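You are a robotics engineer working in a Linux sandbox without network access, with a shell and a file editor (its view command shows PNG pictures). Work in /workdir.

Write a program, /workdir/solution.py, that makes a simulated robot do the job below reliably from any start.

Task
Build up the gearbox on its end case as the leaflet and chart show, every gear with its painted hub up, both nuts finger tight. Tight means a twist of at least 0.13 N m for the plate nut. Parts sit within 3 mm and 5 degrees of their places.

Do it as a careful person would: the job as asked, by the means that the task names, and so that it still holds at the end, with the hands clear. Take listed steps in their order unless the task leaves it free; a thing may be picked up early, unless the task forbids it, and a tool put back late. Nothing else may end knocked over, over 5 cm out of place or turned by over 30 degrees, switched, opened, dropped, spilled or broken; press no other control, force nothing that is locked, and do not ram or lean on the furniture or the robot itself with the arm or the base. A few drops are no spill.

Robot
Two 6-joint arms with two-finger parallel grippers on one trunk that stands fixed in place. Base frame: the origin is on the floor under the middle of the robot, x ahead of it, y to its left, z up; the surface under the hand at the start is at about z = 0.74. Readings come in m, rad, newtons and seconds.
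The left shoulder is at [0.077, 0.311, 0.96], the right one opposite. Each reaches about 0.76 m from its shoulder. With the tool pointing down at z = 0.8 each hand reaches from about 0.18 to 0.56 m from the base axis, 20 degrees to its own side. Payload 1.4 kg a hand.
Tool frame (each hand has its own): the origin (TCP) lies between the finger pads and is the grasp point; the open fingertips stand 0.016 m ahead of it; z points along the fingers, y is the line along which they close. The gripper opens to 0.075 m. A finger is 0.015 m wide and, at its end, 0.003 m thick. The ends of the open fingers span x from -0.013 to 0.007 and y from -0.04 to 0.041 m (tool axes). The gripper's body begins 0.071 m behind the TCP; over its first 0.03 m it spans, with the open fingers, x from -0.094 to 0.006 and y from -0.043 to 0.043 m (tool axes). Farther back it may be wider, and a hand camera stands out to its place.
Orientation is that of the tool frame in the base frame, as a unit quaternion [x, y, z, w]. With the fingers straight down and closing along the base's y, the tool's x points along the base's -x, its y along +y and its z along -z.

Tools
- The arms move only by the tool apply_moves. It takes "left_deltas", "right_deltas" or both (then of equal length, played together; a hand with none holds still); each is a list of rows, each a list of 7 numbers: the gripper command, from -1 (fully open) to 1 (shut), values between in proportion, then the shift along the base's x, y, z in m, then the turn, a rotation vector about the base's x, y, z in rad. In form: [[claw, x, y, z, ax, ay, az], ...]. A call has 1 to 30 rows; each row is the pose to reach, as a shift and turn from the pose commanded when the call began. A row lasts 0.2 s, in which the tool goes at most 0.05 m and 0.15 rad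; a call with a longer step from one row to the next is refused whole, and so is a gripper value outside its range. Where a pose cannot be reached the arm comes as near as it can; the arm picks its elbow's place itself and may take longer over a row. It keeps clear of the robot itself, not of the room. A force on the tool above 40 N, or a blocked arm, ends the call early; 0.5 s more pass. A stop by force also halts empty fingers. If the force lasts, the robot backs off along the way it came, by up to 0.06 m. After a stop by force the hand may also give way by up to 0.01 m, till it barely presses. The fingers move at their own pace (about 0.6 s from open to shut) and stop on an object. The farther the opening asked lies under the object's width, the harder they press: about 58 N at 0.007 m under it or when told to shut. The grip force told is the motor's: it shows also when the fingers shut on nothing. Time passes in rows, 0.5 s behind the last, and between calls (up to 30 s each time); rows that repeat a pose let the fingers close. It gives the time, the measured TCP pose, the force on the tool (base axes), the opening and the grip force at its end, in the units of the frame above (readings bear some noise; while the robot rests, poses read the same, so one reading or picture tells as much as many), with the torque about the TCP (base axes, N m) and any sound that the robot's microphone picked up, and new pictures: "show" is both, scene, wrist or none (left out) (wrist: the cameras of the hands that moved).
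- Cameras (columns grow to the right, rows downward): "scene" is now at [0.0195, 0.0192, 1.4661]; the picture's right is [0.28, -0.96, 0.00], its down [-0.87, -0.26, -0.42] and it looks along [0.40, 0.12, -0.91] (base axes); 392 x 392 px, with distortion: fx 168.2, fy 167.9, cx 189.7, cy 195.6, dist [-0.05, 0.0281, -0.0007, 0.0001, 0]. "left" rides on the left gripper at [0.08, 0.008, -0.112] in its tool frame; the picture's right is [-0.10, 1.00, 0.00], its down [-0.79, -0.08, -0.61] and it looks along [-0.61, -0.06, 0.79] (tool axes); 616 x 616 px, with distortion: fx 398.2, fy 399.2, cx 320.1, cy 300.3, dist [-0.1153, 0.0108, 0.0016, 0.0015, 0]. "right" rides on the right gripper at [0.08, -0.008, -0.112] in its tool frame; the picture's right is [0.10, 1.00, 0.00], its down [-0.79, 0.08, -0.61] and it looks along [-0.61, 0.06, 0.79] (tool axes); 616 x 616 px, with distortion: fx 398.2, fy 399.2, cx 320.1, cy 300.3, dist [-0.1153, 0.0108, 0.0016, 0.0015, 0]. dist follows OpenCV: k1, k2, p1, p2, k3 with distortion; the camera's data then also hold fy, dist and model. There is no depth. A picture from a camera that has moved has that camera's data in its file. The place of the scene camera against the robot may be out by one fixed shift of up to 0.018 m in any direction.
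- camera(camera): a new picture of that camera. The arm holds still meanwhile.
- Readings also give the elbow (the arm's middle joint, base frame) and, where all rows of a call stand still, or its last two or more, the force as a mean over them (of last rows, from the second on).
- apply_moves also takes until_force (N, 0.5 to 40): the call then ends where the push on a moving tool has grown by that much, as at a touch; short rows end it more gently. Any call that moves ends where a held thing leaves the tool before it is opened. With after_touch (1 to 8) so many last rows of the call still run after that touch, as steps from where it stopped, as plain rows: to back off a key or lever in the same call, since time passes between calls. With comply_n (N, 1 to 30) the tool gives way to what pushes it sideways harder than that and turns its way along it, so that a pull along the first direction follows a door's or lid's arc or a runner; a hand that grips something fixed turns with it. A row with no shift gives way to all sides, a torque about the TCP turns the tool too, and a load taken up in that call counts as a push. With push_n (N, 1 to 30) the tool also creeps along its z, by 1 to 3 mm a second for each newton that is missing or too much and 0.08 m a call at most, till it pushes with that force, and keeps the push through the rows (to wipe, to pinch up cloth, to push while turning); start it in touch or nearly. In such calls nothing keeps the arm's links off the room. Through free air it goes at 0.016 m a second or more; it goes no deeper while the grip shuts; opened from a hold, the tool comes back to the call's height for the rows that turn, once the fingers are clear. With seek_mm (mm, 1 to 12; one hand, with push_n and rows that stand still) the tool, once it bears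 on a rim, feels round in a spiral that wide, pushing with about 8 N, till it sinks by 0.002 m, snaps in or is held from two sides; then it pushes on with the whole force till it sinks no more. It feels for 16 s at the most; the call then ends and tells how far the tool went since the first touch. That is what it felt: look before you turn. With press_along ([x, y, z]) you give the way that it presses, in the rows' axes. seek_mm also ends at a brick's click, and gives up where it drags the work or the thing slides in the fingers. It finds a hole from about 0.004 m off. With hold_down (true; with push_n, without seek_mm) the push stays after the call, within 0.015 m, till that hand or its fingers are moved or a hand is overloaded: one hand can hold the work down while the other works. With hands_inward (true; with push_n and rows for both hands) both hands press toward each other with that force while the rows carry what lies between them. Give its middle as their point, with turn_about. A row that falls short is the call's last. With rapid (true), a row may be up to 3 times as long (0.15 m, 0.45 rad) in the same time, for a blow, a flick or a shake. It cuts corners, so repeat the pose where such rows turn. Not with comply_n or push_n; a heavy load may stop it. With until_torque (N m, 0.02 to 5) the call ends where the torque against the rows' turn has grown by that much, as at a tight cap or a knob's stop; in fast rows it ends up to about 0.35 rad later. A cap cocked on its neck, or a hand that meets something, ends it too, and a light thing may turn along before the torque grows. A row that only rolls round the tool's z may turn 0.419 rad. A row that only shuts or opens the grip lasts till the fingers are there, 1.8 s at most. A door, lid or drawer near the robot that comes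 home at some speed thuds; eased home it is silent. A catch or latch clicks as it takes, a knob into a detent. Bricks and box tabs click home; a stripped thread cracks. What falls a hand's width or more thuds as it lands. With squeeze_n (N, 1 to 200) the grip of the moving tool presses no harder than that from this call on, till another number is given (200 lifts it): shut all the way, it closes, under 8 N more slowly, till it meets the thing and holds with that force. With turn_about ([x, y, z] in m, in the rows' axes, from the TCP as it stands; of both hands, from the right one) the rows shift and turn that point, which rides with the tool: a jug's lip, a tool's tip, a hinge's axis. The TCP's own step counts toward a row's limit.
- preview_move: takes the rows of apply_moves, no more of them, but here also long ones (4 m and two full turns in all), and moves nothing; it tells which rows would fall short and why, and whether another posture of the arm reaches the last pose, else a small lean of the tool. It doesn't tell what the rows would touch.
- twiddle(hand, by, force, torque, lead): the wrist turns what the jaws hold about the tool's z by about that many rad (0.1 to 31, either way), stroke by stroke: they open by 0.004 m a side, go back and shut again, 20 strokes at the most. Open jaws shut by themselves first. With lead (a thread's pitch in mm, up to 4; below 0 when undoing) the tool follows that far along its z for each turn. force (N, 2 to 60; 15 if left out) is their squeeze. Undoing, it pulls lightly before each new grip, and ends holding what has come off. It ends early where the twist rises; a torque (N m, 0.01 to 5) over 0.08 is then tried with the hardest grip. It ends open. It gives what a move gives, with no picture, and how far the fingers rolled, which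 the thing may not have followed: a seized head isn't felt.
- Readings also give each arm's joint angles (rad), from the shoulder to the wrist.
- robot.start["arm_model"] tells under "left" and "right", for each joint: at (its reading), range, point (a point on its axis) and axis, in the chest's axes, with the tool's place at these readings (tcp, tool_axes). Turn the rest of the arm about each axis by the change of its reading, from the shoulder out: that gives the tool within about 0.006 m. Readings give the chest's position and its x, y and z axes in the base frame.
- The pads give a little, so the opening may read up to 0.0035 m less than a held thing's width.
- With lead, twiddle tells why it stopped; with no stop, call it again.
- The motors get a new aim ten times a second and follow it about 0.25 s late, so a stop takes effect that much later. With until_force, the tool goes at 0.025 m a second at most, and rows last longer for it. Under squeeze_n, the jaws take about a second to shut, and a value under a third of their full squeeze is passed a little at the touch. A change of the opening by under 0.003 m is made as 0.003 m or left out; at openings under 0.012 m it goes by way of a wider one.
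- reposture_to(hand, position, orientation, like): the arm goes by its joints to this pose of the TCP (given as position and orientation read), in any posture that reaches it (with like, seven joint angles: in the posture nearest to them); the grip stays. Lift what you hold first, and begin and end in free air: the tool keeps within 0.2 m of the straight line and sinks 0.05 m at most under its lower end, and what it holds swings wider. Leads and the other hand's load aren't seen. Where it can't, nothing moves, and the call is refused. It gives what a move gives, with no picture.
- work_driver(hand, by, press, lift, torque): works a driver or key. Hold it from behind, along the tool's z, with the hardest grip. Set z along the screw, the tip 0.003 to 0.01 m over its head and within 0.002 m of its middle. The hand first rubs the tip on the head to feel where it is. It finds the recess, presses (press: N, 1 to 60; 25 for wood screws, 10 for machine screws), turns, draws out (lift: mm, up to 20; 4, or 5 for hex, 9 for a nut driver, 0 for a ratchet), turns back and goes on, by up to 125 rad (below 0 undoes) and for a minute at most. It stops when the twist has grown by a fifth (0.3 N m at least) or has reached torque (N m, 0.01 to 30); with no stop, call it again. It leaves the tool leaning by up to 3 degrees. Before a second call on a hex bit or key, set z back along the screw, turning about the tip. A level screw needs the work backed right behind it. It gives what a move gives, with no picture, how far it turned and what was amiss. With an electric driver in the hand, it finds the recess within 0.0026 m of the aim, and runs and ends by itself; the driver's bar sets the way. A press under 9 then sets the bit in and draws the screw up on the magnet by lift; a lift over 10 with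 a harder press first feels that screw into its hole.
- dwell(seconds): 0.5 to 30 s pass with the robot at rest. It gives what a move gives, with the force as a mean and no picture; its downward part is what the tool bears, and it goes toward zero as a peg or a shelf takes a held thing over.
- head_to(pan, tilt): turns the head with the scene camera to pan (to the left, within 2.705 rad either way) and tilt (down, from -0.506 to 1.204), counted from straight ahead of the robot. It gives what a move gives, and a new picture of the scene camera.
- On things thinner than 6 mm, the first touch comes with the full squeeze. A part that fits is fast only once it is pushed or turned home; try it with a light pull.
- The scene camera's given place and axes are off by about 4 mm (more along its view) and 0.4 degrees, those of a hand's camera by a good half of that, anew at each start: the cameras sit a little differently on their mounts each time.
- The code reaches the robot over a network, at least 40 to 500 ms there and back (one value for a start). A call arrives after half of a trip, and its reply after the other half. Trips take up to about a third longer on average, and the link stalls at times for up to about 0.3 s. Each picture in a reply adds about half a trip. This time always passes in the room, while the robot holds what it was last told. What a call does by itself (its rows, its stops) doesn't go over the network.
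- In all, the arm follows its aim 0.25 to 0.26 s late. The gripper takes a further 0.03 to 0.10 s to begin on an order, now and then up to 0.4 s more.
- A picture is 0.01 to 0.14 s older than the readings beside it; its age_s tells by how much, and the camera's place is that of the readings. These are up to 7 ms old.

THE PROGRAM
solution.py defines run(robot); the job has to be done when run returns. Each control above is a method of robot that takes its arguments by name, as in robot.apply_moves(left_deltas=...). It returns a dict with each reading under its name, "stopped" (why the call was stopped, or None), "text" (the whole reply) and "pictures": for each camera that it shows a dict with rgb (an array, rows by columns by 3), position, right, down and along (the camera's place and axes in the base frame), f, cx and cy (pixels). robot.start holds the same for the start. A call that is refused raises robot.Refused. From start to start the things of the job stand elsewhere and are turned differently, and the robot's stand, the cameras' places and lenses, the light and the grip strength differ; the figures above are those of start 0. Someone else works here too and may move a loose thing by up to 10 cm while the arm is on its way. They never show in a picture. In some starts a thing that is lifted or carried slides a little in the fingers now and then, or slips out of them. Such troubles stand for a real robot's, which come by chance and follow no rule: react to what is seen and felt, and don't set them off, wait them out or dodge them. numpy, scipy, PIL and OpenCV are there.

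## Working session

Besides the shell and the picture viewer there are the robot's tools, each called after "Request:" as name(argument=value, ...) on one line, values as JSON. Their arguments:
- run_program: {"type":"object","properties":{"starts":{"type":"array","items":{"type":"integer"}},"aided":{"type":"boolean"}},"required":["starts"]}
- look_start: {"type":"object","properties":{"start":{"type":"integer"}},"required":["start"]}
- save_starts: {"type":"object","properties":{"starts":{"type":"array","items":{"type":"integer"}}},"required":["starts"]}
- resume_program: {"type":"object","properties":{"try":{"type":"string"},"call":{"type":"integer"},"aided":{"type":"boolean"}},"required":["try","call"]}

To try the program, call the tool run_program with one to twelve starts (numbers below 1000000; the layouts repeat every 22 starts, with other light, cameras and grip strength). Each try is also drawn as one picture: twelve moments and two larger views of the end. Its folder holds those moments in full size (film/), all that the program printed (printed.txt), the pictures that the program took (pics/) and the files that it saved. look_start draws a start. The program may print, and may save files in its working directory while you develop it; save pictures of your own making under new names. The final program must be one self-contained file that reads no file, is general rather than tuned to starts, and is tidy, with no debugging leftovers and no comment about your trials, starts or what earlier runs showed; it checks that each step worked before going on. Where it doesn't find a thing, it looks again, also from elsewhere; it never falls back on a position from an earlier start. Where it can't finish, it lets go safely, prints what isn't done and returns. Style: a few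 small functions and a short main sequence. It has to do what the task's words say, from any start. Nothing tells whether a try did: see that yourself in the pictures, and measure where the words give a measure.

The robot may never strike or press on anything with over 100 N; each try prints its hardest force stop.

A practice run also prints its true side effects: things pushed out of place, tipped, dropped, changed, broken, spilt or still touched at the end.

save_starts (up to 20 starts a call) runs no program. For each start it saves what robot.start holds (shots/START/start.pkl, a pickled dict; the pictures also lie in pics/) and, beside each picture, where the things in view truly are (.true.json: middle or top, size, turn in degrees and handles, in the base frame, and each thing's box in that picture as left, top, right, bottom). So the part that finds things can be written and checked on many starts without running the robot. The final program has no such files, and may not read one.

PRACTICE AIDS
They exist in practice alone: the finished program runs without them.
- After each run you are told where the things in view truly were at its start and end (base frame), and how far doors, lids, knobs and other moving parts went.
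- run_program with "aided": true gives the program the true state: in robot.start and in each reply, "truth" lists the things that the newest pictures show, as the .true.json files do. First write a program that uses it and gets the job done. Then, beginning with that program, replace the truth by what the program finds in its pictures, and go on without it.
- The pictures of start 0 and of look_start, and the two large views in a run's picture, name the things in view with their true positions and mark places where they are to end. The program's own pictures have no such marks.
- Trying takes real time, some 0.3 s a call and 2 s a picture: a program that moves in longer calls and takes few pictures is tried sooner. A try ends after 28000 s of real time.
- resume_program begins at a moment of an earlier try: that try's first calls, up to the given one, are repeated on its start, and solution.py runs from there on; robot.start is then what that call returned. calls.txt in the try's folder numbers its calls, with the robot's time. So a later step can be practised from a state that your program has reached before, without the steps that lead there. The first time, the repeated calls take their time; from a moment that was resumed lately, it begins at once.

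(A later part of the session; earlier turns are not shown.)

```bash
cd /workdir && cat src/e_arm.py src/f_plan.py
```

```text
# ---------------------------------------------------------------- moving an arm

STIFFNESS = np.array([80, 80, 80, 10, 10, 10.0])
LIFT = np.eye(6)[1]
SETTLING = np.array([0, 2, 4, 0, 1, 0]) * 1e-3
RUN_UP = np.array([12, 20, -20, 20, -20, 20]) * 1e-3


class Arm:
    """One arm: it keeps track of its commanded angles and moves to true poses."""

    def __init__(self, robot, hand):
        self.robot, self.hand, self.side = robot, hand, 1 if hand == "left" else -1
        start, picture = robot.start, robot.start["pictures"][hand]
        tool = np.array(start[hand + "_position"]), Rotation.from_quat(start[hand + "_orientation"]).as_matrix()
        axes = Rotation.from_matrix(np.array([picture[k] for k in ("right", "down", "along")]).T).as_matrix()
        self.model = Model(self.side, carried(inverted(tool), (np.array(picture["position"]), axes)))
        self.gap, self.held, self.view, self.trim = FULL_OPENING, None, None, np.zeros(6)
        self.read(start)
        self.aim, self.adrift = self.q, True

    def read(self, reply):
        self.q, self.opening = np.delete(reply[self.hand + "_joint angles"], 2), reply[self.hand + "_gripper_width"]
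        self.reply = reply

    def load(self):
        return self.held.kind.mass if self.held else 0.0

    def state(self):
        return self.q, np.clip((self.q - self.aim) / 0.008, -1, 1), self.load()

    def tool(self):
        return self.model.tool(*self.state())

    def droop(self, q, load):
        """How far the joints come to rest from their command."""
        return SETTLING + (self.model.torques(q, load) - self.model.torques(q, 0)) / STIFFNESS

    def friction(self, q):
        """How far each joint's command must lead for it to move."""
        weight = abs(self.model.torques(q, self.load()))
        return np.array([6.5, 12 + 1.2 * weight[1], 12 + 1.1 * weight[2], 16.5, 10, 10]) * 1e-3

    def aim_for(self, pose, push=0.0):
        """The command that brings the tool to a true pose, or as near as the joints allow, to push down there."""
        load = self.load() - push / 9.8
        q = self.model.readings_for(pose, load)
        return np.clip(q - self.droop(q, load), Q_MIN + 0.025, Q_MAX - 0.025)

    def play(self, aims, look=False, **options):
        """Commands these angles, a row each or more where a step is long; False if the robot stopped or fell short."""
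        aims = self.through(aims)
        for first in range(0, len(aims), 30):
            batch, origin = aims[first:first + 30], forward(self.side, self.aim)
            rows = [[1 - 2 * self.gap / FULL_OPENING, *difference(forward(self.side, q), origin)] for q in batch]
            show = "wrist" if look and first + 30 >= len(aims) else "none"
            try:
                reply = self.robot.apply_moves(**{self.hand + "_deltas": np.array(rows).tolist()}, show=show, **options)
            except self.robot.Refused as why:
                self.adrift = True
                raise Trouble(f"a move was refused: {why}")
            self.read(reply)
            done = not reply["stopped"] and "out of reach" not in reply["text"]
            self.aim = batch[-1] if done else self.q
            self.adrift |= not done
            if not done:
                break
        if look:
            shown = reply if show == "wrist" else self.robot.camera(camera=self.hand)
            self.view = View(shown["pictures"][self.hand], self.model, *self.state(), self.opening)
        return done

    def reposture(self, q):
        """Goes to these angles by a move that sets the command outright, if the robot finds a way."""
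        position, R = forward(self.side, q)
        with suppress(self.robot.Refused):
            self.read(self.robot.reposture_to(hand=self.hand, position=position.tolist(), like=np.insert(q, 2, 0).tolist(),
                                              orientation=Rotation.from_matrix(R).as_quat().tolist()))
            self.aim, self.adrift = q, False

    def between(self, a, b):
        """Even steps by the joints, each short enough for a row."""
        for count in range(1, 99):
            aims = np.linspace(a, b, count + 1)
            poses = [forward(self.side, q) for q in aims]
            steps = np.array([difference(*pair) for pair in zip(poses[1:], poses)])
            if length(steps[:, :3]).max() < 0.047 and length(steps[:, 3:]).max() < 0.145:
                return list(aims[1:])

    def through(self, aims):
        """Rows from the present command through these."""
        return [q for a, b in zip([self.aim] + aims, aims) for q in self.between(a, b)]

    def line(self, start, pose, stride):
        """Poses on the straight way from one to another."""
        way = difference(pose, start)
        count = int(max(length(way[:3]) / stride, length(way[3:]) / (4 * stride))) + 1
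        return [shifted(start, way * k / count) for k in range(count + 1)]

    def follow(self, poses, push=0.0, **options):
        """Goes along true poses; each joint's command leads by its friction."""
        aims = np.array([self.aim_for(pose, push) for pose in poses])
        steps = np.diff(aims, axis=0)
        ways = np.clip(8 * steps / (abs(steps).max() + 1e-6), -1, 1)
        aims = [q + self.friction(q) * way for q, way in zip(aims[1:], ways)]
        return self.play(aims + aims[-1:], **options)

    def glide(self, pose, stride=15 * MM, **options):
        return self.follow(self.line(self.tool(), pose, stride), **options)

    def sweep(self):
        """The tool's shift per radian of the shoulder's lifting joint."""
        tool, points, axes = linkage(self.side, self.q)
        return np.cross(axes[1], tool[0] - points[1])

    def settle(self, pose, above=0.0, **options):
        """Comes to rest over a pose. Each joint runs up from the same side as always, and learns what it falls short."""
        lift = LIFT * above / self.sweep()[2]
        aim = self.aim_for(pose) + lift
        lead = self.friction(aim) * np.sign(RUN_UP) + self.trim
        back = aim - RUN_UP - lead
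        run = [aim + lead - RUN_UP * share for share in (1, 0.75, 0.5, 0.25, 0, 0)]
        self.play([(self.aim + back) / 2, back, back] + run, **options)
        short = self.model.readings_for(pose) + lift - self.model.readings_for(self.tool())
        self.trim = np.clip(self.trim + 0.3 * np.clip(short, -0.012, 0.012), -0.012, 0.012)

    def poise(self, pose, above, within):
        """Comes to rest so that the shoulder alone can lower the tool onto a pose; False if it keeps missing."""
        for _ in range(5):
            self.settle(pose, above)
            off = self.tool()[0] - pose[0]
            miss = off - self.sweep() * off[2] / self.sweep()[2]
            note('   poise', np.r_[miss[:2], off[2]] * 1e3, self.trim * 1e3)
            if length(miss) < within:
                break
        return length(miss) < 3 * MM

    def lower(self, height, push, **options):
        """Lowers the tool by the shoulder alone, while friction holds the other joints, and pushes there."""
        lever = -self.sweep()[2]
        lead = (self.tool()[0][2] - height) / lever + push * lever / STIFFNESS[1]
        return self.play([self.aim + LIFT * lead * share for share in (0.2, 0.4, 0.6, 0.8, 1, 1)], **options)

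    def grip(self, gap, **options):
        self.gap = min(gap, FULL_OPENING)
        self.play([self.aim] * 3, **options)


# ---------------------------------------------------------------- keeping clear, and choosing grips

def finger_points():
    """Points over one finger's inner and outer face."""
    points = []
    for z, back in zip(np.linspace(16, -50, 10), (-4, -12, -21, -30, -39, -52, -72, -94, -94, -94)):
        for x in np.linspace(back, 6, int((6 - back) / 10) + 2):
            points += [(x, 0, z), (x, 3 + (16 - z) * 0.3 * np.interp(x, (back, 0), (0.3 if z > -35 else 1, 1)), z)]
    return np.array(points) * MM


FINGER_SKIN = finger_points()
# Balls that fill the gripper's body, its camera and the wrist: x, y, z, radius.
BODY = np.r_[np.c_[spread(np.linspace(-88, 0, 9), np.linspace(-39, 39, 7), [-68, -86]), np.full(126, 7)],
             [(-44, 0, z, 36) for z in (-115, -140, -166)],
             [(x, y, z, 14) for x, z in ((25, -120), (50, -120), (84, -116), (84, -124)) for y in (-10, 10)]] * MM
# Where each hand rests: x, y, z of the tool, heading and lean in degrees.
RESTS = {1: (0.25, 0.52, 1.0, 5, 3), -1: (0.25, -0.34, 1.0, 0, 3)}
LEANS = np.radians([-20, -10, 0, 10, 20, 25, 30, 35, 40, 44, 48, 51, 54, 57])


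def balls(side, pose, q, gap):
    """The hand and forearm as balls (x, y, z, radius) in the base frame."""
    skin = np.vstack(fingers(FINGER_SKIN, gap))
    elbow, wrist, palm = linkage(side, q)[1][2:5]
    limb = np.r_[np.linspace(elbow, wrist, 6), [(wrist + palm) / 2]]
    return np.c_[np.r_[placed(pose, np.r_[skin, BODY[:, :3]]), limb], np.r_[np.zeros(len(skin)), BODY[:, 3], [0.042] * 7]]


def clearance(side, balls, obstacles):
    """The least room between an arm's balls and upright cylinders (x, y, radius, top), the other arm at rest, or the bench."""
    other = np.linspace(SHOULDER[:2] * [1, -side], RESTS[-side][:2], 5)
    obstacles = np.r_[obstacles, [(x, y, 0.11, 0.6) for x, y in other]]
    near = obstacles[cdist(obstacles[:, :2], balls[::9, :2]).min(1) < 0.16]
    beside, above = cdist(balls[:, :2], near[:, :2]) - near[:, 2], balls[:, 2:3] - BENCH - near[:, 3]
    room = np.hypot(np.maximum(beside, 0), np.maximum(above, 0)) + np.minimum(np.maximum(beside, above), 0)
    room = np.minimum(room.min(1, initial=1.0), np.where(balls[:, 3] > 0, balls[:, 2] - BENCH, 1.0))
    return (room - balls[:, 3]).min()


def in_hand(kind, lean):
    """A part's pose in the tool's frame when it is held with this lean, the fingertips on its floor."""
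    R = facing(0, lean)
    corner = np.array([3.5 * (lean - 0.9), 0, max(0, -9.5 * lean)]) * MM + UP * kind.floor
    return inverted((corner - R @ [5.5 * MM, 0, 16 * MM], R))


def makeshift(kind, lean):
    """A hold that only serves to take a part from an awkward place: across the plate, or short of a far part's middle."""
    change = (np.zeros(3), rot_z(np.pi / 2)) if kind is PLATE else (np.array([3 * MM * (lean > 0.6), 0, 0]), np.eye(3))
    return carried(in_hand(kind, lean), change)


def thickness(kind, inner):
    """How thick a part is between the jaws."""
    return 56 * MM if kind is PLATE and abs(inner[1][1, 0]) > 0.7 else 2 * kind.neck


def lean_of(inner):
    return np.arctan2(-inner[1][0, 2], -inner[1][2, 2])


def holding(inner, place, yaw):
    """The tool's pose at which a held part stands upright at a place."""
    return carried((place, rot_z(yaw)), inverted(inner))


def raised(pose, by):
    return pose[0] + UP * by, pose[1]


@dataclass
class Site:
    """Where a part is taken or left, at one of the `yaws` if any are given. The jaws open by `spare`; the hand comes
    down by `rise`, may stop short by one of the `falls`, turns by `swing` either way, and needs `room` all round."""
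    place: np.ndarray
    obstacles: np.ndarray
    spare: float
    yaws: tuple = ()
    rise: float = 40 * MM
    falls: tuple = (0.0,)
    swing: float = 0.0
    room: float = 3 * MM


Grip = namedtuple("Grip", "cost arm inner yaw fall")


def cheapest(grips):
    return min(grips, key=lambda grip: grip.cost)


def strain(arm, pose):
    """How awkward a pose is for the arm."""
    q = arm.model.readings_for(pose)
    return 0.05 / slack(q) + (q[4] - np.pi / 2) ** 2 + 0.1 * q[5] ** 2 if slack(q) > 0.05 else np.inf


def best_grip(arm, kind, inner, site):
    """The best heading for an arm that holds a part so at a site; its cost is infinite if there is none."""
    tries, best, gap = [], Grip(np.inf, arm, inner, 0, 0), thickness(kind, inner) + site.spare
    for yaw in site.yaws or bearing_of(site.place - arm.model.shoulder) + np.radians(np.arange(-105, 106, 7.5)):
        poses = [holding(inner, site.place, yaw + by) for by in {-site.swing, 0, site.swing}]
        cost = max(strain(arm, raised(pose, by)) for pose in poses for by in (0, site.rise))
        tries.append((cost + 2.5 * (lean_of(inner) - 0.4) ** 2, yaw, poses))
    for (cost, yaw, poses), fall in product(sorted(tries, key=lambda t: t[0]), site.falls):
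        if cost + 20 * fall < best.cost:
            room = min(clearance(arm.side, balls(arm.side, low, arm.model.readings_for(low), gap), site.obstacles)
                       for low in (raised(pose, fall) for pose in poses))
            if room > site.room:
                best = cheapest([best, Grip(cost + 20 * fall + max(0, 1 - room / 0.01) ** 2 * 2, arm, inner, yaw, fall)])
    return best


def grips(arms, kind, site, hold=in_hand, leans=LEANS):
    """The possible ways to hold a part at a site, the best first."""
    ways = [best_grip(arm, kind, hold(kind, lean), site) for arm in arms for lean in leans]
    return sorted((grip for grip in ways if grip.cost < np.inf), key=lambda grip: grip.cost)


def route(arm, pose, obstacles):
    """Commands for a way to a pose that rises over everything in between, and the least room along it."""
    start, best = arm.tool(), (-1.0, None)
    for height, draw in spread([0.965, 1.0, 1.04], [0, 0.08, 0.16]):
        tops = []
        for position, R in (start, pose):
            out = (position - arm.model.shoulder) * [1, 1, 0]
            back = min(draw, max(length(out) - 0.35, 0)) * out / length(out)
            tops.append((np.r_[(position - back)[:2], max(height, position[2])], R))
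        up, down = ([arm.aim_for(p) for p in arm.line(*leg, 0.035)] for leg in ((start, tops[0]), (tops[1], pose)))
        aims, room = arm.through(up[1:] + down[:1] + down), 20 * MM
        for q in aims:
            tool = arm.model.tool(q + arm.droop(q, arm.load()))
            ends = min(length(tool[0] - end[0]) for end in (start, pose))
            body = np.vstack([balls(arm.side, tool, q, arm.opening)] + ([arm.held.balls(tool)] if arm.held else []))
            room = min(room, clearance(arm.side, body, obstacles) + max(0, 20 * MM - ends / 4))
        best = max(best, (room, aims), key=lambda b: b[0])
        if room > 19 * MM:
            break
    return best
```

```bash
cd /workdir && cat src/g_bench.py src/h_work.py
```

```text
# ---------------------------------------------------------------- what lies where

STOCK = {PLATE: 1, WHITE: 1, YELLOW: 2, GREEN: 2, BLUE: 2, ORANGE: 1, RED: 1, BEARING: 2, HUB: 2, SLEEVE: 4, NUT: 2}
AREA = (0.12, -0.55), (0.9, 0.9)
REACH = cv2.convexHull(np.float32(np.vstack([arc(SHOULDER[0], y, 0, 0.76)[:, :2] for y in (SHOULDER[1], -SHOULDER[1])])))[:, 0]
# The robot's own trunk and the feet of its arms, with room to spare, as cylinders: x, y, radius, top over the bench.
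TRUNK = [(0.13, y, 0.05, 0.14) for y in np.linspace(-0.41, 0.41, 28)] + [(0.06, y, 0.09, 0.27) for y in (0.3, -0.3)]
# Looks over the bench: x, y, z of the tool, heading and lean in degrees. The last one is the arm's resting place.
LOOKS = {"left": [(0.42, 0.54, 1.0, 15, 20), (0.36, 0.50, 0.98, 60, 5), (0.40, 0.40, 0.98, -45, 20), (0.44, 0.30, 1.0, 0, 22),
                  (0.44, 0.12, 1.0, -25, 20), (0.36, 0.24, 0.98, -90, 8), (0.25, 0.20, 1.0, -5, 0), RESTS[1]],
         "right": [(0.43, -0.34, 1.0, -5, 20), (0.34, -0.28, 0.98, -55, 5), (0.40, -0.22, 0.98, 55, 20), (0.45, -0.12, 1.0, 0, 22),
                   (0.42, 0.02, 1.0, 25, 20), (0.35, -0.08, 0.98, 100, 8), (0.25, -0.06, 1.0, 10, 0), RESTS[-1]]}


def look_pose(x, y, z, heading, lean):
    return np.array([x, y, z]), facing(np.radians(heading), np.radians(lean))


@dataclass(eq=False)
class Part:
    """A part with its pose: in the base frame, or in the tool's while it is held."""
    kind: Kind
    pose: tuple

    def cylinders(self):
        x, y, z = self.pose[0] - UP * BENCH
        if self.kind is PLATE:
            spots = placed(self.pose, spread([-18 * MM, 0, 18 * MM], np.linspace(-98, 98, 15) * MM, [0]))
            return [(x, y, 12 * MM, z + PLATE.height) for x, y, _ in spots]
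        return [(x, y, self.kind.radius, z + 10 * MM), (x, y, min(self.kind.neck, 15 * MM), z + self.kind.height)]

    def squared(self, yaw):
        """The nearest heading at which the jaws meet its flats, if it has any."""
        step = {PLATE: np.pi, NUT: np.pi / 3}.get(self.kind)
        return yaw + (bearing_of(self.pose[1][:, 0]) - yaw + step / 2) % step - step / 2 if step else yaw

    def hull(self):
        """Points round the part, in its own frame."""
        if self.kind is PLATE:
            return np.vstack([rectangle(28 * MM, 108 * MM, z, 12)[:, :3] for z in (0, PLATE.height)])
        rings = (0, self.kind.radius), (10 * MM, self.kind.radius), (self.kind.height, self.kind.neck)
        return np.vstack([arc(0, 0, z, radius, count=16)[:, :3] for z, radius in rings])

    def measure(self, view, pose, moves, doubt):
        return measure(view, lambda eye: part_outline(self.kind, eye), pose, moves, doubt, self.kind in PAINTED)

    def balls(self, tool):
        points = placed(carried(tool, self.pose), self.hull())
        return np.c_[points, np.zeros(len(points))]


class Bench:
    """The map of the bench, the case, the loose parts and whatever else stands in the way."""

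    def __init__(self, views):
        self.grains = calibrate(views)
        plan = Plan(views, *AREA, 3 * MM)
        self.outline = cv2.intersectConvexConvex(plan.bench(), REACH)[1][:, 0]
        score, position, yaw = plan.within(self.outline).find(CASE, 1, np.radians(np.arange(-14, 15, 2)))[0]
        if score < 0.25:
            raise Trouble("the end case is not in sight")
        self.case = fit_edges(views, case_outline, standing(position, yaw), [0.01, 0.01, 0, 0, 0, 0.05], (8, 5, 3, 2))[0]
        self.parts, self.built, self.duds = [], [], []
        for view in views:
            self.hide_case(view)
        self.search(views)
        self.walls = self.find_walls(plan)

    def at(self, post, height=0.0):
        """The place on a post's axis at that height over the bench."""
        return placed(self.case, np.r_[post[:2], height])

    def hide_case(self, view):
        for post in (LEFT, RIGHT, *PILLARS, *STUDS):
            view.hide(placed(self.case, np.vstack([arc(*post[:2], z, post[2] + 2 * MM)[:, :3] for z in post[3:]])))

    def taken(self, but=None):
        return [c[:3] for part in self.parts if part is not but for c in part.cylinders()] + [c[:3] for c in self.case_cylinders()]

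    def missing(self):
        """How many parts of each kind are unaccounted for."""
        return Counter(STOCK) - Counter(part.kind for part in self.parts + self.built)

    def forget(self, *parts):
        """Gives up parts that are not where they seemed to be."""
        self.parts = [part for part in self.parts if part not in parts]
        self.duds += parts

    def search(self, views, least=0.2):
        """Adds the missing parts that these views show."""
        coarse, fine = Plan(views, *AREA, 3 * MM), Plan(views, *AREA, 1.25 * MM)
        for kind, count in self.missing().items():
            plan, yaws = (coarse, np.radians(np.arange(-90, 90, 3))) if kind is PLATE else (fine, (0.0,))
            duds = [(*part.pose[0][:2], 12 * MM) for part in self.duds if part.kind is kind]
            for score, position, yaw in plan.within(self.outline, self.taken(), duds).find(kind, count, yaws):
                note('   found', kind.name, '%.2f' % score, position * 1e3)
                if score > least:
                    self.parts.append(Part(kind, standing(position, yaw)))

    def find_walls(self, plan):
        """Whatever stands at the back of the bench, as a row of cylinders on the first cells that hide its top."""
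        wood, seen = plan.layer(5, "wood")
        hidden = ((wood < 0.3) & (seen > 0.5)).astype(np.uint8)
        for x, y, radius in self.taken():
            cv2.circle(hidden, plan.cells((x, y)).tolist(), int((radius + 15 * MM) / plan.cell), 0, -1)
        hidden = cv2.morphologyEx(hidden, cv2.MORPH_OPEN, disc(4))
        hidden[:plan.cells(self.case[0])[1] + 30] = 0
        feet = [plan.low + plan.cell * np.array([hidden[:, k].argmax(), k]) for k in range(0, plan.shape[1], 5) if hidden[:, k].any()]
        return [(x + 0.02 + back, y, 0.02, top) for x, y in feet for back, top in ((0, 0.05), (0.008, 0.12), (0.02, 0.27))]

    def case_cylinders(self):
        rim = [(x, y, 9 * MM, 13 * MM) for x, y in rectangle(70 * MM, 120 * MM, 0, 16)[:, :2]]
        body = [(x, y, 40 * MM, 21 * MM) for x, y in spread([-0.02, 0.02], np.linspace(-0.075, 0.075, 5))]
        posts = [(x, y, radius, top) for x, y, radius, _, top in (SHORT, LEFT, RIGHT, *PILLARS, *STUDS)]
        return [(*self.at(np.array(c))[:2], *c[2:]) for c in rim + body + posts]

    def obstacles(self, but=None):
        parts = [c for part in self.parts + self.built if part is not but for c in part.cylinders()]
        return np.array(TRUNK + self.walls + self.case_cylinders() + parts)

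    def free_places(self, kind):
        """Poses on the bench that leave room round such a part."""
        obstacles, spots = self.obstacles(), spread(np.arange(0.2, 0.6, 0.025), np.arange(-0.4, 0.6, 0.025))
        for spot, yaw in product(spots, np.radians(np.arange(0, 180, 22.5)) if kind is PLATE else [0.0]):
            own = np.array(Part(kind, standing(spot, yaw)).cylinders())
            room = cdist(own[:, :2], obstacles[:, :2]) - obstacles[:, 2] - own[:, 2:3]
            if room.min() > 20 * MM and all(cv2.pointPolygonTest(self.outline, c[:2], True) > c[2] + 0.03 for c in own):
                yield standing(spot, yaw)

    def seat(self, post):
        """The height at which the next part on a post comes to rest."""
        below = [part for part in self.built if length((part.pose[0] - self.at(post))[:2]) < 5 * MM]
        return post.foot + sum(part.kind.height for part in below)

    def add(self, kind, post):
        self.built.append(Part(kind, (self.at(post, self.seat(post)), self.case[1])))


def survey(arms):
    """Each hand looks over its side of the bench and comes to rest; if the case does not show, again from elsewhere."""
    for arm in arms:
        arm.reposture(arm.aim_for(look_pose(*LOOKS[arm.hand][-1])))
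    for higher in (0, 0.03, -0.02):
        with suppress(Trouble):
            views = []
            for arm in arms:
                for look in LOOKS[arm.hand]:
                    aims = arm.between(arm.aim, arm.aim_for(raised(look_pose(*look), higher)))
                    arm.play(aims + aims[-1:] * 2, look=True)
                    views.append(arm.view)
            return Bench(views)
    raise Stuck("the end case was not found")
# ---------------------------------------------------------------- taking parts and standing them down

HOVER = 14 * MM
STEPS = np.arange(-8, 8.1, 0.8) * MM
STROKE, LEAD, TIGHT = np.radians(120), 0.5 * MM, 0.3


def travel(arm, bench, pose, look=True):
    """Takes the hand over everything to a pose, and there a picture."""
    if arm.adrift:
        arm.glide(raised(arm.tool(), max(0.96 - arm.tool()[0][2], 0)), 0.035)
        arm.reposture(arm.aim)
    room, aims = route(arm, pose, bench.obstacles())
    if room < 19 * MM:
        note('  room', room * 1e3)
    if room < 6 * MM:
        raise Trouble(f"the {arm.hand} arm has no free way")
    done = arm.play(aims + aims[-1:], look)
    check_grip(arm)
    if not done:
        raise Trouble(f"the {arm.hand} arm was stopped on its way")
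    if look:
        orient(arm, bench)


def check_grip(arm):
    if arm.held and arm.opening < thickness(arm.held.kind, arm.held.pose) - 7 * MM:
        kind, arm.held = arm.held.kind, None
        raise Trouble(f"the {kind.name} slipped out")


def park(arms, bench, but=None):
    """Takes the arms to their resting places."""
    for arm in arms:
        rest = look_pose(*LOOKS[arm.hand][-1])
        if arm is not but:
            if length(arm.tool()[0] - rest[0]) > 0.04:
                travel(arm, bench, rest, look=False)
            arm.adrift = True


def orient(arm, bench):
    """Places the arm's newest picture on the map."""
    view, clear = arm.view, arm.view.clear.copy()
    bench.hide_case(view)
    if arm.held:
        view.hide(arm.held.balls(view.tool())[:, :3])
    before = view.tool()
    count = locate(view, bench.grains)
    view.clear = clear
    note('   loc', count, difference(view.tool(), before) * 1e3)


def lengthwise(pose):
    return tuple(bearing_of(pose[1][:, 0]) + np.array([0, np.pi]))


def loose_site(bench, part, room=3 * MM):
    return Site(part.pose[0], bench.obstacles(part), 12 * MM, lengthwise(part.pose) if part.kind is PLATE else (), room=room)


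def post_site(bench, kind, post):
    seat = bench.seat(post)
    site = Site(bench.at(post, seat), bench.obstacles(), 10 * MM, rise=post.top + HOVER - seat)
    if kind is PLATE:
        return replace(site, spare=6 * MM, yaws=lengthwise(bench.case), falls=(10 * MM,))
    if kind is NUT:
        return replace(site, spare=16 * MM, swing=STROKE / 2)
    return replace(site, falls=tuple(np.arange(4 * MM, np.clip(post.top - seat - 10 * MM, 5 * MM, 55 * MM), 8 * MM)))


def through_grips(bench, part, puts):
    """Grips on a loose part whose hold also serves for one of the grips `puts`, each with the cost of both."""
    site = loose_site(bench, part)
    takes = [(best_grip(put.arm, part.kind, put.inner, site), put) for put in puts]
    return [take._replace(cost=take.cost + put.cost) for take, put in takes if take.cost < np.inf]


def choices(arms, bench, kind, puts):
    """Ways to take a part of a kind, the handiest first: the grip, the part, and whether the hold serves to mount it."""
    tiers = ((lambda part: through_grips(bench, part, puts), True),
             (lambda part: grips(arms, kind, loose_site(bench, part)), False),
             (lambda part: grips(arms, kind, loose_site(bench, part, -2 * MM), makeshift, np.radians(np.arange(-20, 58, 1.5))), False))
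    for takes, direct in tiers:
        ways = [(take, part, direct) for part in bench.parts if part.kind is kind for take in takes(part)]
        yield from sorted(ways, key=lambda way: way[0].cost)


def inspect(arm, bench, part, grip):
    """Measures a loose part from close by; gives the grip that fits it as it lies."""
    turns = {NUT: np.radians(np.arange(-30, 30, 6)), PLATE: np.radians(np.arange(-3, 3.1, 1))}.get(part.kind, [0])
    travel(arm, bench, raised(holding(grip.inner, part.pose[0], grip.yaw), 40 * MM))
    keep('see', arm.view, part)
    pose, share = part.measure(arm.view, part.pose, spread(STEPS, STEPS, [0], [0], [0], turns),
                               [2 * MM, 2 * MM, 0.4 * MM, 0, 0, 0.05])
    note('   see %.2f' % share, difference(pose, part.pose) * 1e3)
    if share < 0.4:
        bench.forget(part)
        raise Trouble(f"the {part.kind.name} is not where it was")
    part.pose = pose
    square = replace(loose_site(bench, part, 0), yaws=(part.squared(grip.yaw),))
    fits = part.kind is not NUT or best_grip(arm, NUT, grip.inner, square).cost < np.inf
    return grip._replace(yaw=square.yaws[0]) if fits else grip


def pick(bench, part, grip):
    """Takes a loose part, after a close look at it."""
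    arm, kind, width = grip.arm, part.kind, thickness(part.kind, grip.inner)
    arm.gap = width + 12 * MM
    grip = inspect(arm, bench, part, grip)
    low = holding(grip.inner, part.pose[0], grip.yaw)
    for _ in range(4):
        arm.glide(raised(low, 17 * MM), 10 * MM)
        arm.poise(low, 12 * MM, 2 * MM)
        arm.lower(low[0][2], 0.4 if kind in (NUT, PLATE) else 1)
        note('   landed', difference(arm.tool(), low) * 1e3)
        if abs(arm.tool()[0][2] - low[0][2] - 0.3 * MM) < 2.5 * MM:
            break
    arm.grip(0, squeeze_n=200)
    bench.parts.remove(part)
    off = difference(arm.tool(), low)
    note('   down', off * 1e3, 'width %.1f' % (arm.opening * 1e3), arm.reply[arm.hand + '_force'])
    if abs(arm.opening - width + 1.0 * MM) > 3 * MM or off[2] > 4 * MM:
        arm.grip(width + 12 * MM)
        raise Trouble(f"the {kind.name} was not gripped well")
    position, R = carried(inverted(arm.tool()), (part.pose[0], rot_z(part.squared(grip.yaw))))
    arm.held = Part(kind, (position * [1, 0, 1], R))


def stand_down(arm, bench, puts=()):
    """Stands the held part on a free place from which one of the grips `puts` can fetch it."""
    kind, inner, ways = arm.held.kind, arm.held.pose, []
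    handy = [0.38, 0.15 * (puts[0].arm if puts else arm).side, BENCH]
    for pose in sorted(bench.free_places(kind), key=lambda pose: length(pose[0] - handy)):
        leave = best_grip(arm, kind, inner, loose_site(bench, Part(kind, pose)))
        if leave.cost < np.inf:
            fetch = min((take.cost for take in through_grips(bench, Part(kind, pose), puts[:4])), default=99)
            ways.append((leave.cost + fetch, leave, pose))
            if sum(way[0] < 99 for way in ways) == 8 or len(ways) == 40:
                break
    if not ways:
        raise Trouble(f"there is no place for the {kind.name}")
    _, leave, pose = min(ways, key=lambda way: way[0])
    low = holding(inner, pose[0], leave.yaw)
    note('   stand', pose[0] * 1e3, np.degrees(leave.yaw))
    travel(arm, bench, raised(low, 25 * MM), look=False)
    arm.settle(low, 12 * MM)
    arm.lower(low[0][2], 1)
    position, R = carried(arm.tool(), inner)
    bench.parts.append(Part(kind, standing(position, bearing_of(R[:, 0]))))
    arm.held = None
    arm.grip(thickness(kind, inner) + 12 * MM)
    arm.glide(raised(low, 30 * MM))


def look_again(arms, bench, near):
    """Looks for what is missing: first round a place, then all over the bench."""
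    sights = sorted(zip(bench.grains, [(arm, look) for arm in arms for look in LOOKS[arm.hand]]),
                    key=lambda sight: length(sight[0].view.pose[0] - near) + 1 - sight[0].view.sees(near[None])[0])
    views = []
    for batch, least in ((sights[:2], 0.4), (sights[2:5], 0.3), (sights[5:], 0.2)):
        if not bench.missing():
            return
        for _, (arm, look) in sorted(batch, key=lambda sight: sight[1][0].side):
            park(arms, bench, but=arm)
            arm.gap = FULL_OPENING
            travel(arm, bench, look_pose(*look))
            bench.hide_case(arm.view)
            views.append(arm.view)
        keep('look', views, bench)
        bench.search(views, least)
```

```bash
cd /workdir && cat src/i_build.py; cat dev/hook.py dev/e6.py dev/mk.sh dev/rs.sh
```

```text
# ---------------------------------------------------------------- putting parts in their places

def check_hold(arm):
    """Measures in the newest picture how the part now lies in the fingers."""
    check_grip(arm)
    view, tool = arm.view, arm.view.tool()
    slips = spread(STEPS, [0], STEPS, [0], np.linspace(-0.4, 0.4, 17), [0]) @ block_diag(tool[1], tool[1]).T
    pose, share = arm.held.measure(view, carried(tool, arm.held.pose), slips, [1.2 * MM] * 3 + [0.02] * 3)
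    inner = carried(inverted(tool), pose)
    note('   held %.2f' % share, difference(inner, arm.held.pose) * 1e3)
    if share > 0.45:
        arm.held.pose = inner
    view.hide(arm.held.balls(tool)[:, :3])


def check_case(view, bench):
    """The case's pose as this picture has it."""
    shifts = spread(STEPS * 0.75, STEPS * 0.75, STEPS[2::4] * 0.75, [0], [0], [0]) @ block_diag(view.pose[1], np.eye(3)).T
    covered, capped = bench.seat(RIGHT), bench.seat(MIDDLE) > MIDDLE.foot
    case, share = measure(view, lambda eye: case_outline(eye, covered, capped), bench.case, shifts, [1.5 * MM] * 3 + [0.002] * 3)
    note('   case %.2f' % share, difference(case, bench.case) * 1e3)
    return case if share > 0.3 else bench.case


@dataclass
class Course:
    """How a part in some hold is brought down a post."""
    grip: Grip
    case: tuple
    post: Post

    def at(self, height, turned=0.0):
        """The tool's pose with the part at that height."""
        return holding(self.grip.inner, placed(self.case, [self.post.x, self.post.y, height]), self.grip.yaw + turned)

    def stroke(self, height, stir=0.0):
        """The poses of a clockwise stroke down a thread; stirring feels for the thread's start."""
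        steps = np.linspace(0, 1, 29 if stir else 17)
        offs = stir * np.sin(np.pi * steps) * np.array([np.cos(6 * np.pi * steps), np.sin(6 * np.pi * steps), 0 * steps])
        return [(position + off, R) for step, off in zip(steps, offs.T)
                for position, R in [self.at(height - LEAD * step, -STROKE * step)]]


def hover(arm, bench, post):
    """Holds the part upright over a post and measures both."""
    kind = arm.held.kind
    site = replace(post_site(bench, kind, post), room=1 * MM)
    for _ in range(4):
        grip = best_grip(arm, kind, arm.held.pose, site)
        if grip.cost == np.inf:
            break
        yaw = grip.yaw + site.swing
        over = holding(grip.inner, bench.at(post, post.top + HOVER), yaw)
        if arm.adrift or length(difference(over, arm.tool()) * [1, 1, 0.3, 0.1, 0.1, 0.1]) > 0.02:
            travel(arm, bench, over, look=False)
        arm.settle(over, look=True)
        keep('over', arm.view, arm.held, bench.case, bench.seat(LEFT))
        check_hold(arm)
        if length(difference(arm.held.pose, grip.inner)[3:]) < 0.08:
            return Course(grip._replace(inner=arm.held.pose, yaw=yaw), check_case(arm.view, bench), post)
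    raise Trouble(f"the {kind.name} cannot be brought to its place in this hold")


def enter(arm, bench, post):
    """Lowers the held part till it has gone on a post."""
    for _ in range(5):
        course = hover(arm, bench, post)
        top = course.at(post.top)
        if arm.poise(top, 9 * MM, 1.2 * MM):
            arm.lower(top[0][2] - 7 * MM, 1.5)
            off = difference(arm.tool(), top)
            note('   on', off * 1e3, arm.reply[arm.hand + '_force'])
            check_grip(arm)
            if off[2] < -3.5 * MM and length(off[:2]) < 5 * MM:
                return course
        arm.glide(course.at(post.top + HOVER), 8 * MM)
    raise Trouble(f"the {arm.held.kind.name} did not go on")


def sticking(view, course, kind, seat):
    """How far over its seat a part on a post is seen to stick."""
    x, y, radius, _, top = course.post
    part = Part(kind, carried(course.case, ([x, y, seat], np.eye(3))))
    keep('after', view, [part], course.case)
    view.hide(placed(course.case, np.vstack([arc(x, y, z, radius)[:, :3] for z in (seat + kind.height, top + 0.01)])))
    lifts = spread([0], [0], np.arange(-10, 60, 0.5) * MM, np.linspace(-0.06, 0.06, 7) if kind is PLATE else [0], [0], [0])
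    pose, share = part.measure(view, part.pose, lifts, [1 * MM] * 3 + [0] * 3)
    note('   seat %.2f' % share, difference(pose, part.pose) * 1e3)
    return pose[0][2] - part.pose[0][2] if share > 0.6 else 0.0


def thread(arm, bench, post):
    """Puts the held part on its shaft or studs, takes it as far down as the hand can follow, and lets it slide home."""
    kind, seat = arm.held.kind, bench.seat(post)
    course, spare = enter(arm, bench, post), post_site(bench, kind, post).spare
    fall, stride, push = (5 * MM, 3 * MM, 2) if kind is PLATE else (course.grip.fall, 6 * MM, 0.5)
    for harder in (0, 2, 5):
        arm.glide(course.at(seat + fall), stride, push=push + harder)
        note('   low', difference(arm.tool(), course.at(seat + fall)) * 1e3, arm.reply[arm.hand + '_force'])
        if push + harder > 1:
            arm.glide(arm.tool())
        arm.held = None
        arm.grip(2 * kind.neck + spare, look=True)
        high = sticking(arm.view, course, kind, seat)
        if high < 4 * MM:
            bench.add(kind, post)
            return arm.glide(course.at(post.top + HOVER), 3 * stride)
        arm.glide(course.at(seat + max(high, fall) + 3 * MM), stride)
        arm.grip(0)
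    raise Stuck(f"the {kind.name} does not go down to its seat")


def start_nut(arm, bench, post):
    """Turns the held nut onto its stud, till a light pull shows that the thread has taken."""
    for _ in range(6):
        course = hover(arm, bench, post)
        top = course.at(post.top)
        arm.poise(top, 8 * MM, 1 * MM)
        arm.lower(top[0][2] - 2 * MM, 0.5)
        arm.follow(course.stroke(post.top - 1 * MM, 2.5 * MM), push=1)
        low = arm.tool()[0][2]
        arm.glide(course.at(post.top + 13 * MM, -STROKE), 3 * MM)
        check_grip(arm)
        note('   pull %.1f' % ((arm.tool()[0][2] - low) * 1e3))
        if arm.tool()[0][2] - low < 6.5 * MM:
            arm.glide(course.at(post.top - 1.5 * MM, -STROKE), 3 * MM)
            return course
    raise Trouble("the nut did not take its thread")


def twisted(arm, poses, torque):
    """Turns along these poses; True if the twist against the turn grew by that much."""
    arm.follow(poses, until_torque=torque)
    return "torque" in (arm.reply["stopped"] or "")


def screw(arm, bench, post):
    """Runs the held nut down its stud, stroke by stroke with a soft grip, and tightens it with a hard one."""
    course, height = start_nut(arm, bench, post), post.top - 1.5 * MM
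    course.grip, arm.held = course.grip._replace(inner=in_hand(NUT, lean_of(course.grip.inner))), None
    for _ in range(45):
        stroke = course.stroke(max(height, post.foot))
        arm.grip(2 * NUT.neck + 16 * MM)
        if arm.adrift:
            arm.reposture(arm.aim_for(arm.tool()))
        arm.follow(stroke[::-1])
        arm.grip(0, squeeze_n=25)
        note('   stroke %.1f' % (height * 1e3), 'width %.1f' % (arm.opening * 1e3), difference(arm.tool(), stroke[0]) * 1e3)
        if arm.opening < 2 * NUT.neck - 4 * MM:
            arm.grip(2 * NUT.neck + 16 * MM)
            raise Trouble("the nut came off its stud")
        if arm.opening > 2 * NUT.neck + 3 * MM:
            height = max(height, post.foot) + 2 * LEAD
            continue
        if twisted(arm, stroke, 0.12) and height < post.foot + 1.5 * MM:
            arm.grip(0, squeeze_n=200)
            if twisted(arm, [shifted(arm.tool(), np.eye(6)[5] * -by) for by in np.arange(0, 0.45, 0.016)], TIGHT):
                note('   tight', arm.reply[arm.hand + '_ft_torque'])
                bench.add(NUT, post)
                arm.grip(2 * NUT.neck + 16 * MM)
                return arm.glide(raised(arm.tool(), 30 * MM), 8 * MM)
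        height -= LEAD
    raise Stuck("the nut does not come tight")


def fit(arms, bench, kind, post):
    """Fetches a part and mounts it. After a mishap it is stood down or looked for, and taken in another way."""
    puts, arm, mishaps = grips(arms, kind, post_site(bench, kind, post)), arms[0], 0
    for _ in range(14 if puts else 0):
        try:
            if arm.held:
                stand_down(arm, bench, puts)
            look_again(arms, bench, np.r_[arm.tool()[0][:2], BENCH])
            ways = list(islice(choices(arms, bench, kind, puts), 1 + mishaps // 2 * 2))
            if not ways:
                bench.forget(*[part for part in bench.parts if part.kind is kind])
                continue
            (take, part, direct), arm = ways[-1], ways[-1][0].arm
            note('  >', kind.name, arm.hand, direct, 'cost %.1f' % take.cost, np.degrees([lean_of(take.inner), take.yaw]), part.pose[0][:2] * 1e3)
            park(arms, bench, but=arm)
            pick(bench, part, take)
            if direct:
                return (screw if kind is NUT else thread)(arm, bench, post)
        except Trouble as trouble:
            note(f"Trying again: {trouble}")
            mishaps += 1
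    raise Stuck(f"the {kind.name} cannot be brought to its place")


def withdraw(arms, bench):
    """Stands down what is held, lets go and takes the hands clear."""
    for arm, _ in product(arms, range(3)):
        with suppress(Trouble):
            if arm.held:
                stand_down(arm, bench)
            if arm.gap == 0:
                arm.grip(arm.opening + 10 * MM)
            park([arm], bench)


# ---------------------------------------------------------------- the job

ORDER = [(YELLOW, SHORT), (RED, RIGHT), (WHITE, LEFT), (HUB, RIGHT), (SLEEVE, LEFT), (ORANGE, RIGHT), (YELLOW, LEFT),
         (SLEEVE, RIGHT), (SLEEVE, LEFT), (BLUE, RIGHT), (GREEN, LEFT), (HUB, RIGHT), (SLEEVE, LEFT), (GREEN, RIGHT),
         (BLUE, LEFT), (BEARING, RIGHT), (BEARING, LEFT), (PLATE, MIDDLE), (NUT, STUDS[0]), (NUT, STUDS[1])]


def run(robot):
    arms, bench = [Arm(robot, hand) for hand in LOOKS], None
    try:
        bench = survey(arms)
        for kind, post in ORDER:
            fit(arms, bench, kind, post)
        print("The gearbox is built and both nuts are tight.")
    except Stuck as why:
        print(f"Stopped: {why}. Not fitted:", ", ".join(kind.name for kind, _ in ORDER[len(bench.built) if bench else 0:]))
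    if bench:
        withdraw(arms, bench)


# ======== development harness
import pickle, os, time, sys, io, traceback
np.set_printoptions(precision=1, suppress=True, linewidth=200)
class _P(pickle.Pickler):
    def persistent_id(s, o):
        if o is _R[0]: return ('robot',)
        if isinstance(o, type) and globals().get(o.__name__) is o and o.__module__ == __name__: return ('cls', o.__name__)
        if isinstance(o, Kind): return ('kind', o.name)
        if o is _G[0]: return ('grains', _G[1])
class _U(pickle.Unpickler):
    def persistent_load(s, p):
        if p[0] == 'robot': return _R[0]
        if p[0] == 'grains':
            if _G[1] != p[1]:
                _G[1] = p[1]; _G[0] = [Grain(v, 1.2e-3) for v in undump(p[1])]
            return _G[0]
        if p[0] == 'cls': return globals()[p[1]]
        return next(k for k in globals().values() if isinstance(k, Kind) and k.name == p[1])
_R = [object()]; _G = [object(), None]
def keep_map(bench):
    f = os.path.abspath('map.pkl'); dump([g.view for g in bench.grains], f); _G[:] = bench.grains, f
def dump(o, f):
    with open(f, 'wb') as h: _P(h).dump(o)
def undump(f): return _U(open(f, 'rb')).load()
class Spy:
    def __init__(s, robot): s.r = robot; s.start = robot.start; s.Refused = robot.Refused; s.n = 0; s.log = open('log.txt', 'a'); s.truth = None; s.t = robot.start['t']
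    def __getattr__(s, name):
        def call(**k):
            o = getattr(s.r, name)(**k); s.n += 1; s.t = o.get('t', s.t)
            extra = [l for l in o['text'].split('\n') if not l.startswith(('left_', 'right_', 'chest', 'head', 't:')) and 'joints allow' not in l]
            print(s.n, o.get('t'), name, {a: (len(b) if isinstance(b, list) and 'deltas' in a else b) for a, b in k.items()}, o.get('stopped'), extra, file=s.log, flush=True)
            if o.get('stopped') or extra: print('  !', s.n, o.get('stopped'), str(extra)[:300])
            if o.get('truth'): s.truth = o['truth']
            return o
        return call
def note(*a):
    if not str(a[0]).startswith('  ') or VERBOSE: print(*a)
    if hasattr(_R[0], 'log'): print('#', *a, file=_R[0].log, flush=True)
VERBOSE = False; DROOP = False
def keep(tag, *o): dump(o, f'k{_R[0].n:03d}_{tag}.pkl')
def run(robot):
    robot=_R[0]=Spy(robot)
    if 'STATE' in globals():
        arms,bench=undump(STATE); bench.__dict__.setdefault('duds',[])
    else:
        arms=[Arm(robot,h) for h in LOOKS]
        bench=survey(arms); keep_map(bench)
    try:
        for kind,post in ORDER[len(bench.built):globals().get('UPTO',20)]:
            keep('state',arms,bench)
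            fit(arms,bench,kind,post)
    except Stuck as e: note('STUCK',e)
    except Exception: note(traceback.format_exc())
    keep('state',arms,bench)
    withdraw(arms,bench)
    print('built',len(bench.built),'t',_R[0].t)
#!/bin/bash
# mk.sh experiment.py
cd /workdir; cat src/*.py dev/hook.py "$@" > solution.py; python -c "import ast;ast.parse(open('solution.py').read())"
#!/bin/bash
# rs.sh state.pkl upto [experiment]
cd /workdir; echo "STATE='/workdir/$1'; UPTO=$2" > /tmp/st.py; dev/mk.sh /tmp/st.py ${3:-dev/e6.py}
```

```bash
cd /workdir && ls runs | tail -12; cat dev/lg.sh; grep -n "stroke\|tight\|torque" runs/032_start16/log.txt | cut -c1-230 | tail -60
```

```text
028_start14
029_start14
030_start14
031_start14
032_start13
032_start14
032_start15
032_start16
032_start18
032_start3
032_start7
032_start9
#!/bin/bash
# lg.sh run : notes only
grep -v "None \[\]$" /workdir/runs/$1/log.txt | grep -v "#    found" | sed 's/\] [a-zA-Z ]* \[[-0-9., e]*\]$/]/' | cut -c1-${2:-170}
879:491 1335.9 apply_moves {'right_deltas': 18, 'show': 'none', 'until_torque': 0.12} None []
883:#    stroke 160.0 width 16.4 [-1.2  2.3 -0.8 -1.9 -4.9  8. ]
884:495 1350.1 apply_moves {'right_deltas': 18, 'show': 'none', 'until_torque': 0.12} None []
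888:#    stroke 159.5 width 16.2 [ 0.3  1.6  1.3  0.1 -7.   5. ]
889:499 1363.8 apply_moves {'right_deltas': 18, 'show': 'none', 'until_torque': 0.12} None []
893:#    stroke 159.0 width 16.2 [-0.8  2.8  0.8  0.5 -7.1  7.2]
894:503 1377.3 apply_moves {'right_deltas': 18, 'show': 'none', 'until_torque': 0.12} None []
898:#    stroke 158.5 width 16.2 [ 0.2  1.5  0.7 -2.2 -4.6  5. ]
899:507 1391.8 apply_moves {'right_deltas': 18, 'show': 'none', 'until_torque': 0.12} None []
903:#    stroke 158.0 width 16.2 [ 0.2  2.1  0.9  3.4 -7.1  7.6]
904:511 1404.6 apply_moves {'right_deltas': 18, 'show': 'none', 'until_torque': 0.12} None []
908:#    stroke 157.5 width 16.4 [-0.1  1.2  0.3 -2.7 -4.1  5. ]
909:515 1418.9 apply_moves {'right_deltas': 18, 'show': 'none', 'until_torque': 0.12} None []
913:#    stroke 157.0 width 16.2 [ -0.4   2.2   0.7  -1.9 -10.4   6.8]
914:519 1432.5 apply_moves {'right_deltas': 18, 'show': 'none', 'until_torque': 0.12} None []
918:#    stroke 156.5 width 16.2 [-0.1  1.4  1.4  0.2 -5.7  5.3]
919:523 1446.2 apply_moves {'right_deltas': 18, 'show': 'none', 'until_torque': 0.12} None []
923:#    stroke 156.0 width 16.2 [ 0.2  1.4  0.8  0.  -7.7  6.7]
924:527 1460.0 apply_moves {'right_deltas': 18, 'show': 'none', 'until_torque': 0.12} None []
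928:#    stroke 155.5 width 16.2 [ 0.3  1.1  0.6 -2.8 -7.4  6. ]
929:531 1473.5 apply_moves {'right_deltas': 18, 'show': 'none', 'until_torque': 0.12} None []
933:#    stroke 155.0 width 16.2 [ 0.2  1.4  1.1  0.  -7.7  6.7]
934:535 1487.2 apply_moves {'right_deltas': 18, 'show': 'none', 'until_torque': 0.12} None []
938:#    stroke 154.5 width 16.2 [-0.8  2.7  1.4 -0.9 -6.   8. ]
939:539 1500.9 apply_moves {'right_deltas': 18, 'show': 'none', 'until_torque': 0.12} None []
943:#    stroke 154.0 width 16.2 [ 0.1  1.5  0.8 -1.8 -4.4  6.9]
944:543 1514.4 apply_moves {'right_deltas': 18, 'show': 'none', 'until_torque': 0.12} None []
948:#    stroke 153.5 width 16.2 [ 0.3  1.5  0.8 -0.  -7.6  6.7]
949:547 1528.1 apply_moves {'right_deltas': 18, 'show': 'none', 'until_torque': 0.12} None []
953:#    stroke 153.0 width 16.2 [-1.   2.4 -0.   0.7 -8.4  9.7]
954:551 1540.2 apply_moves {'right_deltas': 18, 'show': 'none', 'until_torque': 0.12} stopped in row 13 (right hand): the torque grew by the amount asked; the commanded pose is now the measured one ['stopped in row 13 (right hand)
956:553 1547.8 apply_moves {'right_deltas': 29, 'show': 'none', 'until_torque': 0.3} None []
961:#    stroke 152.5 width 18.6 [ 0.2  1.4  1.   1.3 -7.9  4.2]
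962:558 1559.5 apply_moves {'right_deltas': 18, 'show': 'none', 'until_torque': 0.12} stopped in row 8 (right hand): the torque grew by the amount asked; the commanded pose is now the measured one ['stopped in row 8 (right hand): 
964:560 1567.2 apply_moves {'right_deltas': 29, 'show': 'none', 'until_torque': 0.3} None []
969:#    stroke 152.0 width 18.6 [-1.   2.5 -0.3  1.3 -7.9  7.2]
970:565 1578.2 apply_moves {'right_deltas': 18, 'show': 'none', 'until_torque': 0.12} stopped in row 3 (right hand): the torque grew by the amount asked; the commanded pose is now the measured one ['stopped in row 3 (right hand): 
972:567 1586.7 apply_moves {'right_deltas': 29, 'show': 'none', 'until_torque': 0.3} None []
977:#    stroke 151.5 width 18.6 [ 0.   1.2  0.7 -1.4 -6.2  6.7]
978:572 1598.5 apply_moves {'right_deltas': 18, 'show': 'none', 'until_torque': 0.12} stopped in row 3 (right hand): the torque grew by the amount asked; the commanded pose is now the measured one ['stopped in row 3 (right hand): 
980:574 1606.5 apply_moves {'right_deltas': 29, 'show': 'none', 'until_torque': 0.3} None []
985:#    stroke 151.0 width 18.6 [ 0.1  1.6  1.3  1.6 -7.1  5.3]
986:579 1618.4 apply_moves {'right_deltas': 18, 'show': 'none', 'until_torque': 0.12} stopped in row 3 (right hand): the torque grew by the amount asked; the commanded pose is now the measured one ['stopped in row 3 (right hand): 
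988:581 1627.2 apply_moves {'right_deltas': 29, 'show': 'none', 'until_torque': 0.3} None []
993:#    stroke 150.5 width 18.6 [-0.1  1.1 -0.1 -1.2 -5.7  5. ]
994:586 1639.0 apply_moves {'right_deltas': 18, 'show': 'none', 'until_torque': 0.12} stopped in row 3 (right hand): the torque grew by the amount asked; the commanded pose is now the measured one ['stopped in row 3 (right hand): 
996:588 1647.0 apply_moves {'right_deltas': 29, 'show': 'none', 'until_torque': 0.3} None []
1001:#    stroke 150.0 width 18.6 [ 0.1  1.4  1.2  3.  -9.9  5. ]
1002:593 1658.8 apply_moves {'right_deltas': 18, 'show': 'none', 'until_torque': 0.12} stopped in row 4 (right hand): the torque grew by the amount asked; the commanded pose is now the measured one ['stopped in row 4 (right hand):
1004:595 1666.5 apply_moves {'right_deltas': 29, 'show': 'none', 'until_torque': 0.3} None []
1009:#    stroke 149.5 width 18.6 [ -0.8   2.2   1.1   0.9 -10.6   7.4]
1010:600 1680.0 apply_moves {'right_deltas': 18, 'show': 'none', 'until_torque': 0.12} stopped in row 8 (right hand): the torque grew by the amount asked; the commanded pose is now the measured one ['stopped in row 8 (right hand):
1012:602 1687.6 apply_moves {'right_deltas': 29, 'show': 'none', 'until_torque': 0.3} None []
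1017:#    stroke 149.0 width 18.6 [ 0.3  1.5  0.8 -0.5 -6.3  5. ]
1018:607 1698.5 apply_moves {'right_deltas': 18, 'show': 'none', 'until_torque': 0.12} stopped in row 3 (right hand): the torque grew by the amount asked; the commanded pose is now the measured one ['stopped in row 3 (right hand):
1020:609 1706.6 apply_moves {'right_deltas': 29, 'show': 'none', 'until_torque': 0.3} None []
1025:#    stroke 148.5 width 18.6 [ 0.1  1.5 -0.4 -2.3 -2.8  4.5]
1026:614 1718.4 apply_moves {'right_deltas': 18, 'show': 'none', 'until_torque': 0.12} stopped in row 3 (right hand): the torque grew by the amount asked; the commanded pose is now the measured one ['stopped in row 3 (right hand):
1028:616 1721.6 apply_moves {'right_deltas': 29, 'show': 'none', 'until_torque': 0.3} stopped in row 3 (right hand): the torque grew by the amount asked; the commanded pose is now the measured one ['stopped in row 3 (right hand): 
1029:#    tight [0.07, 0.03, 0.07]
```

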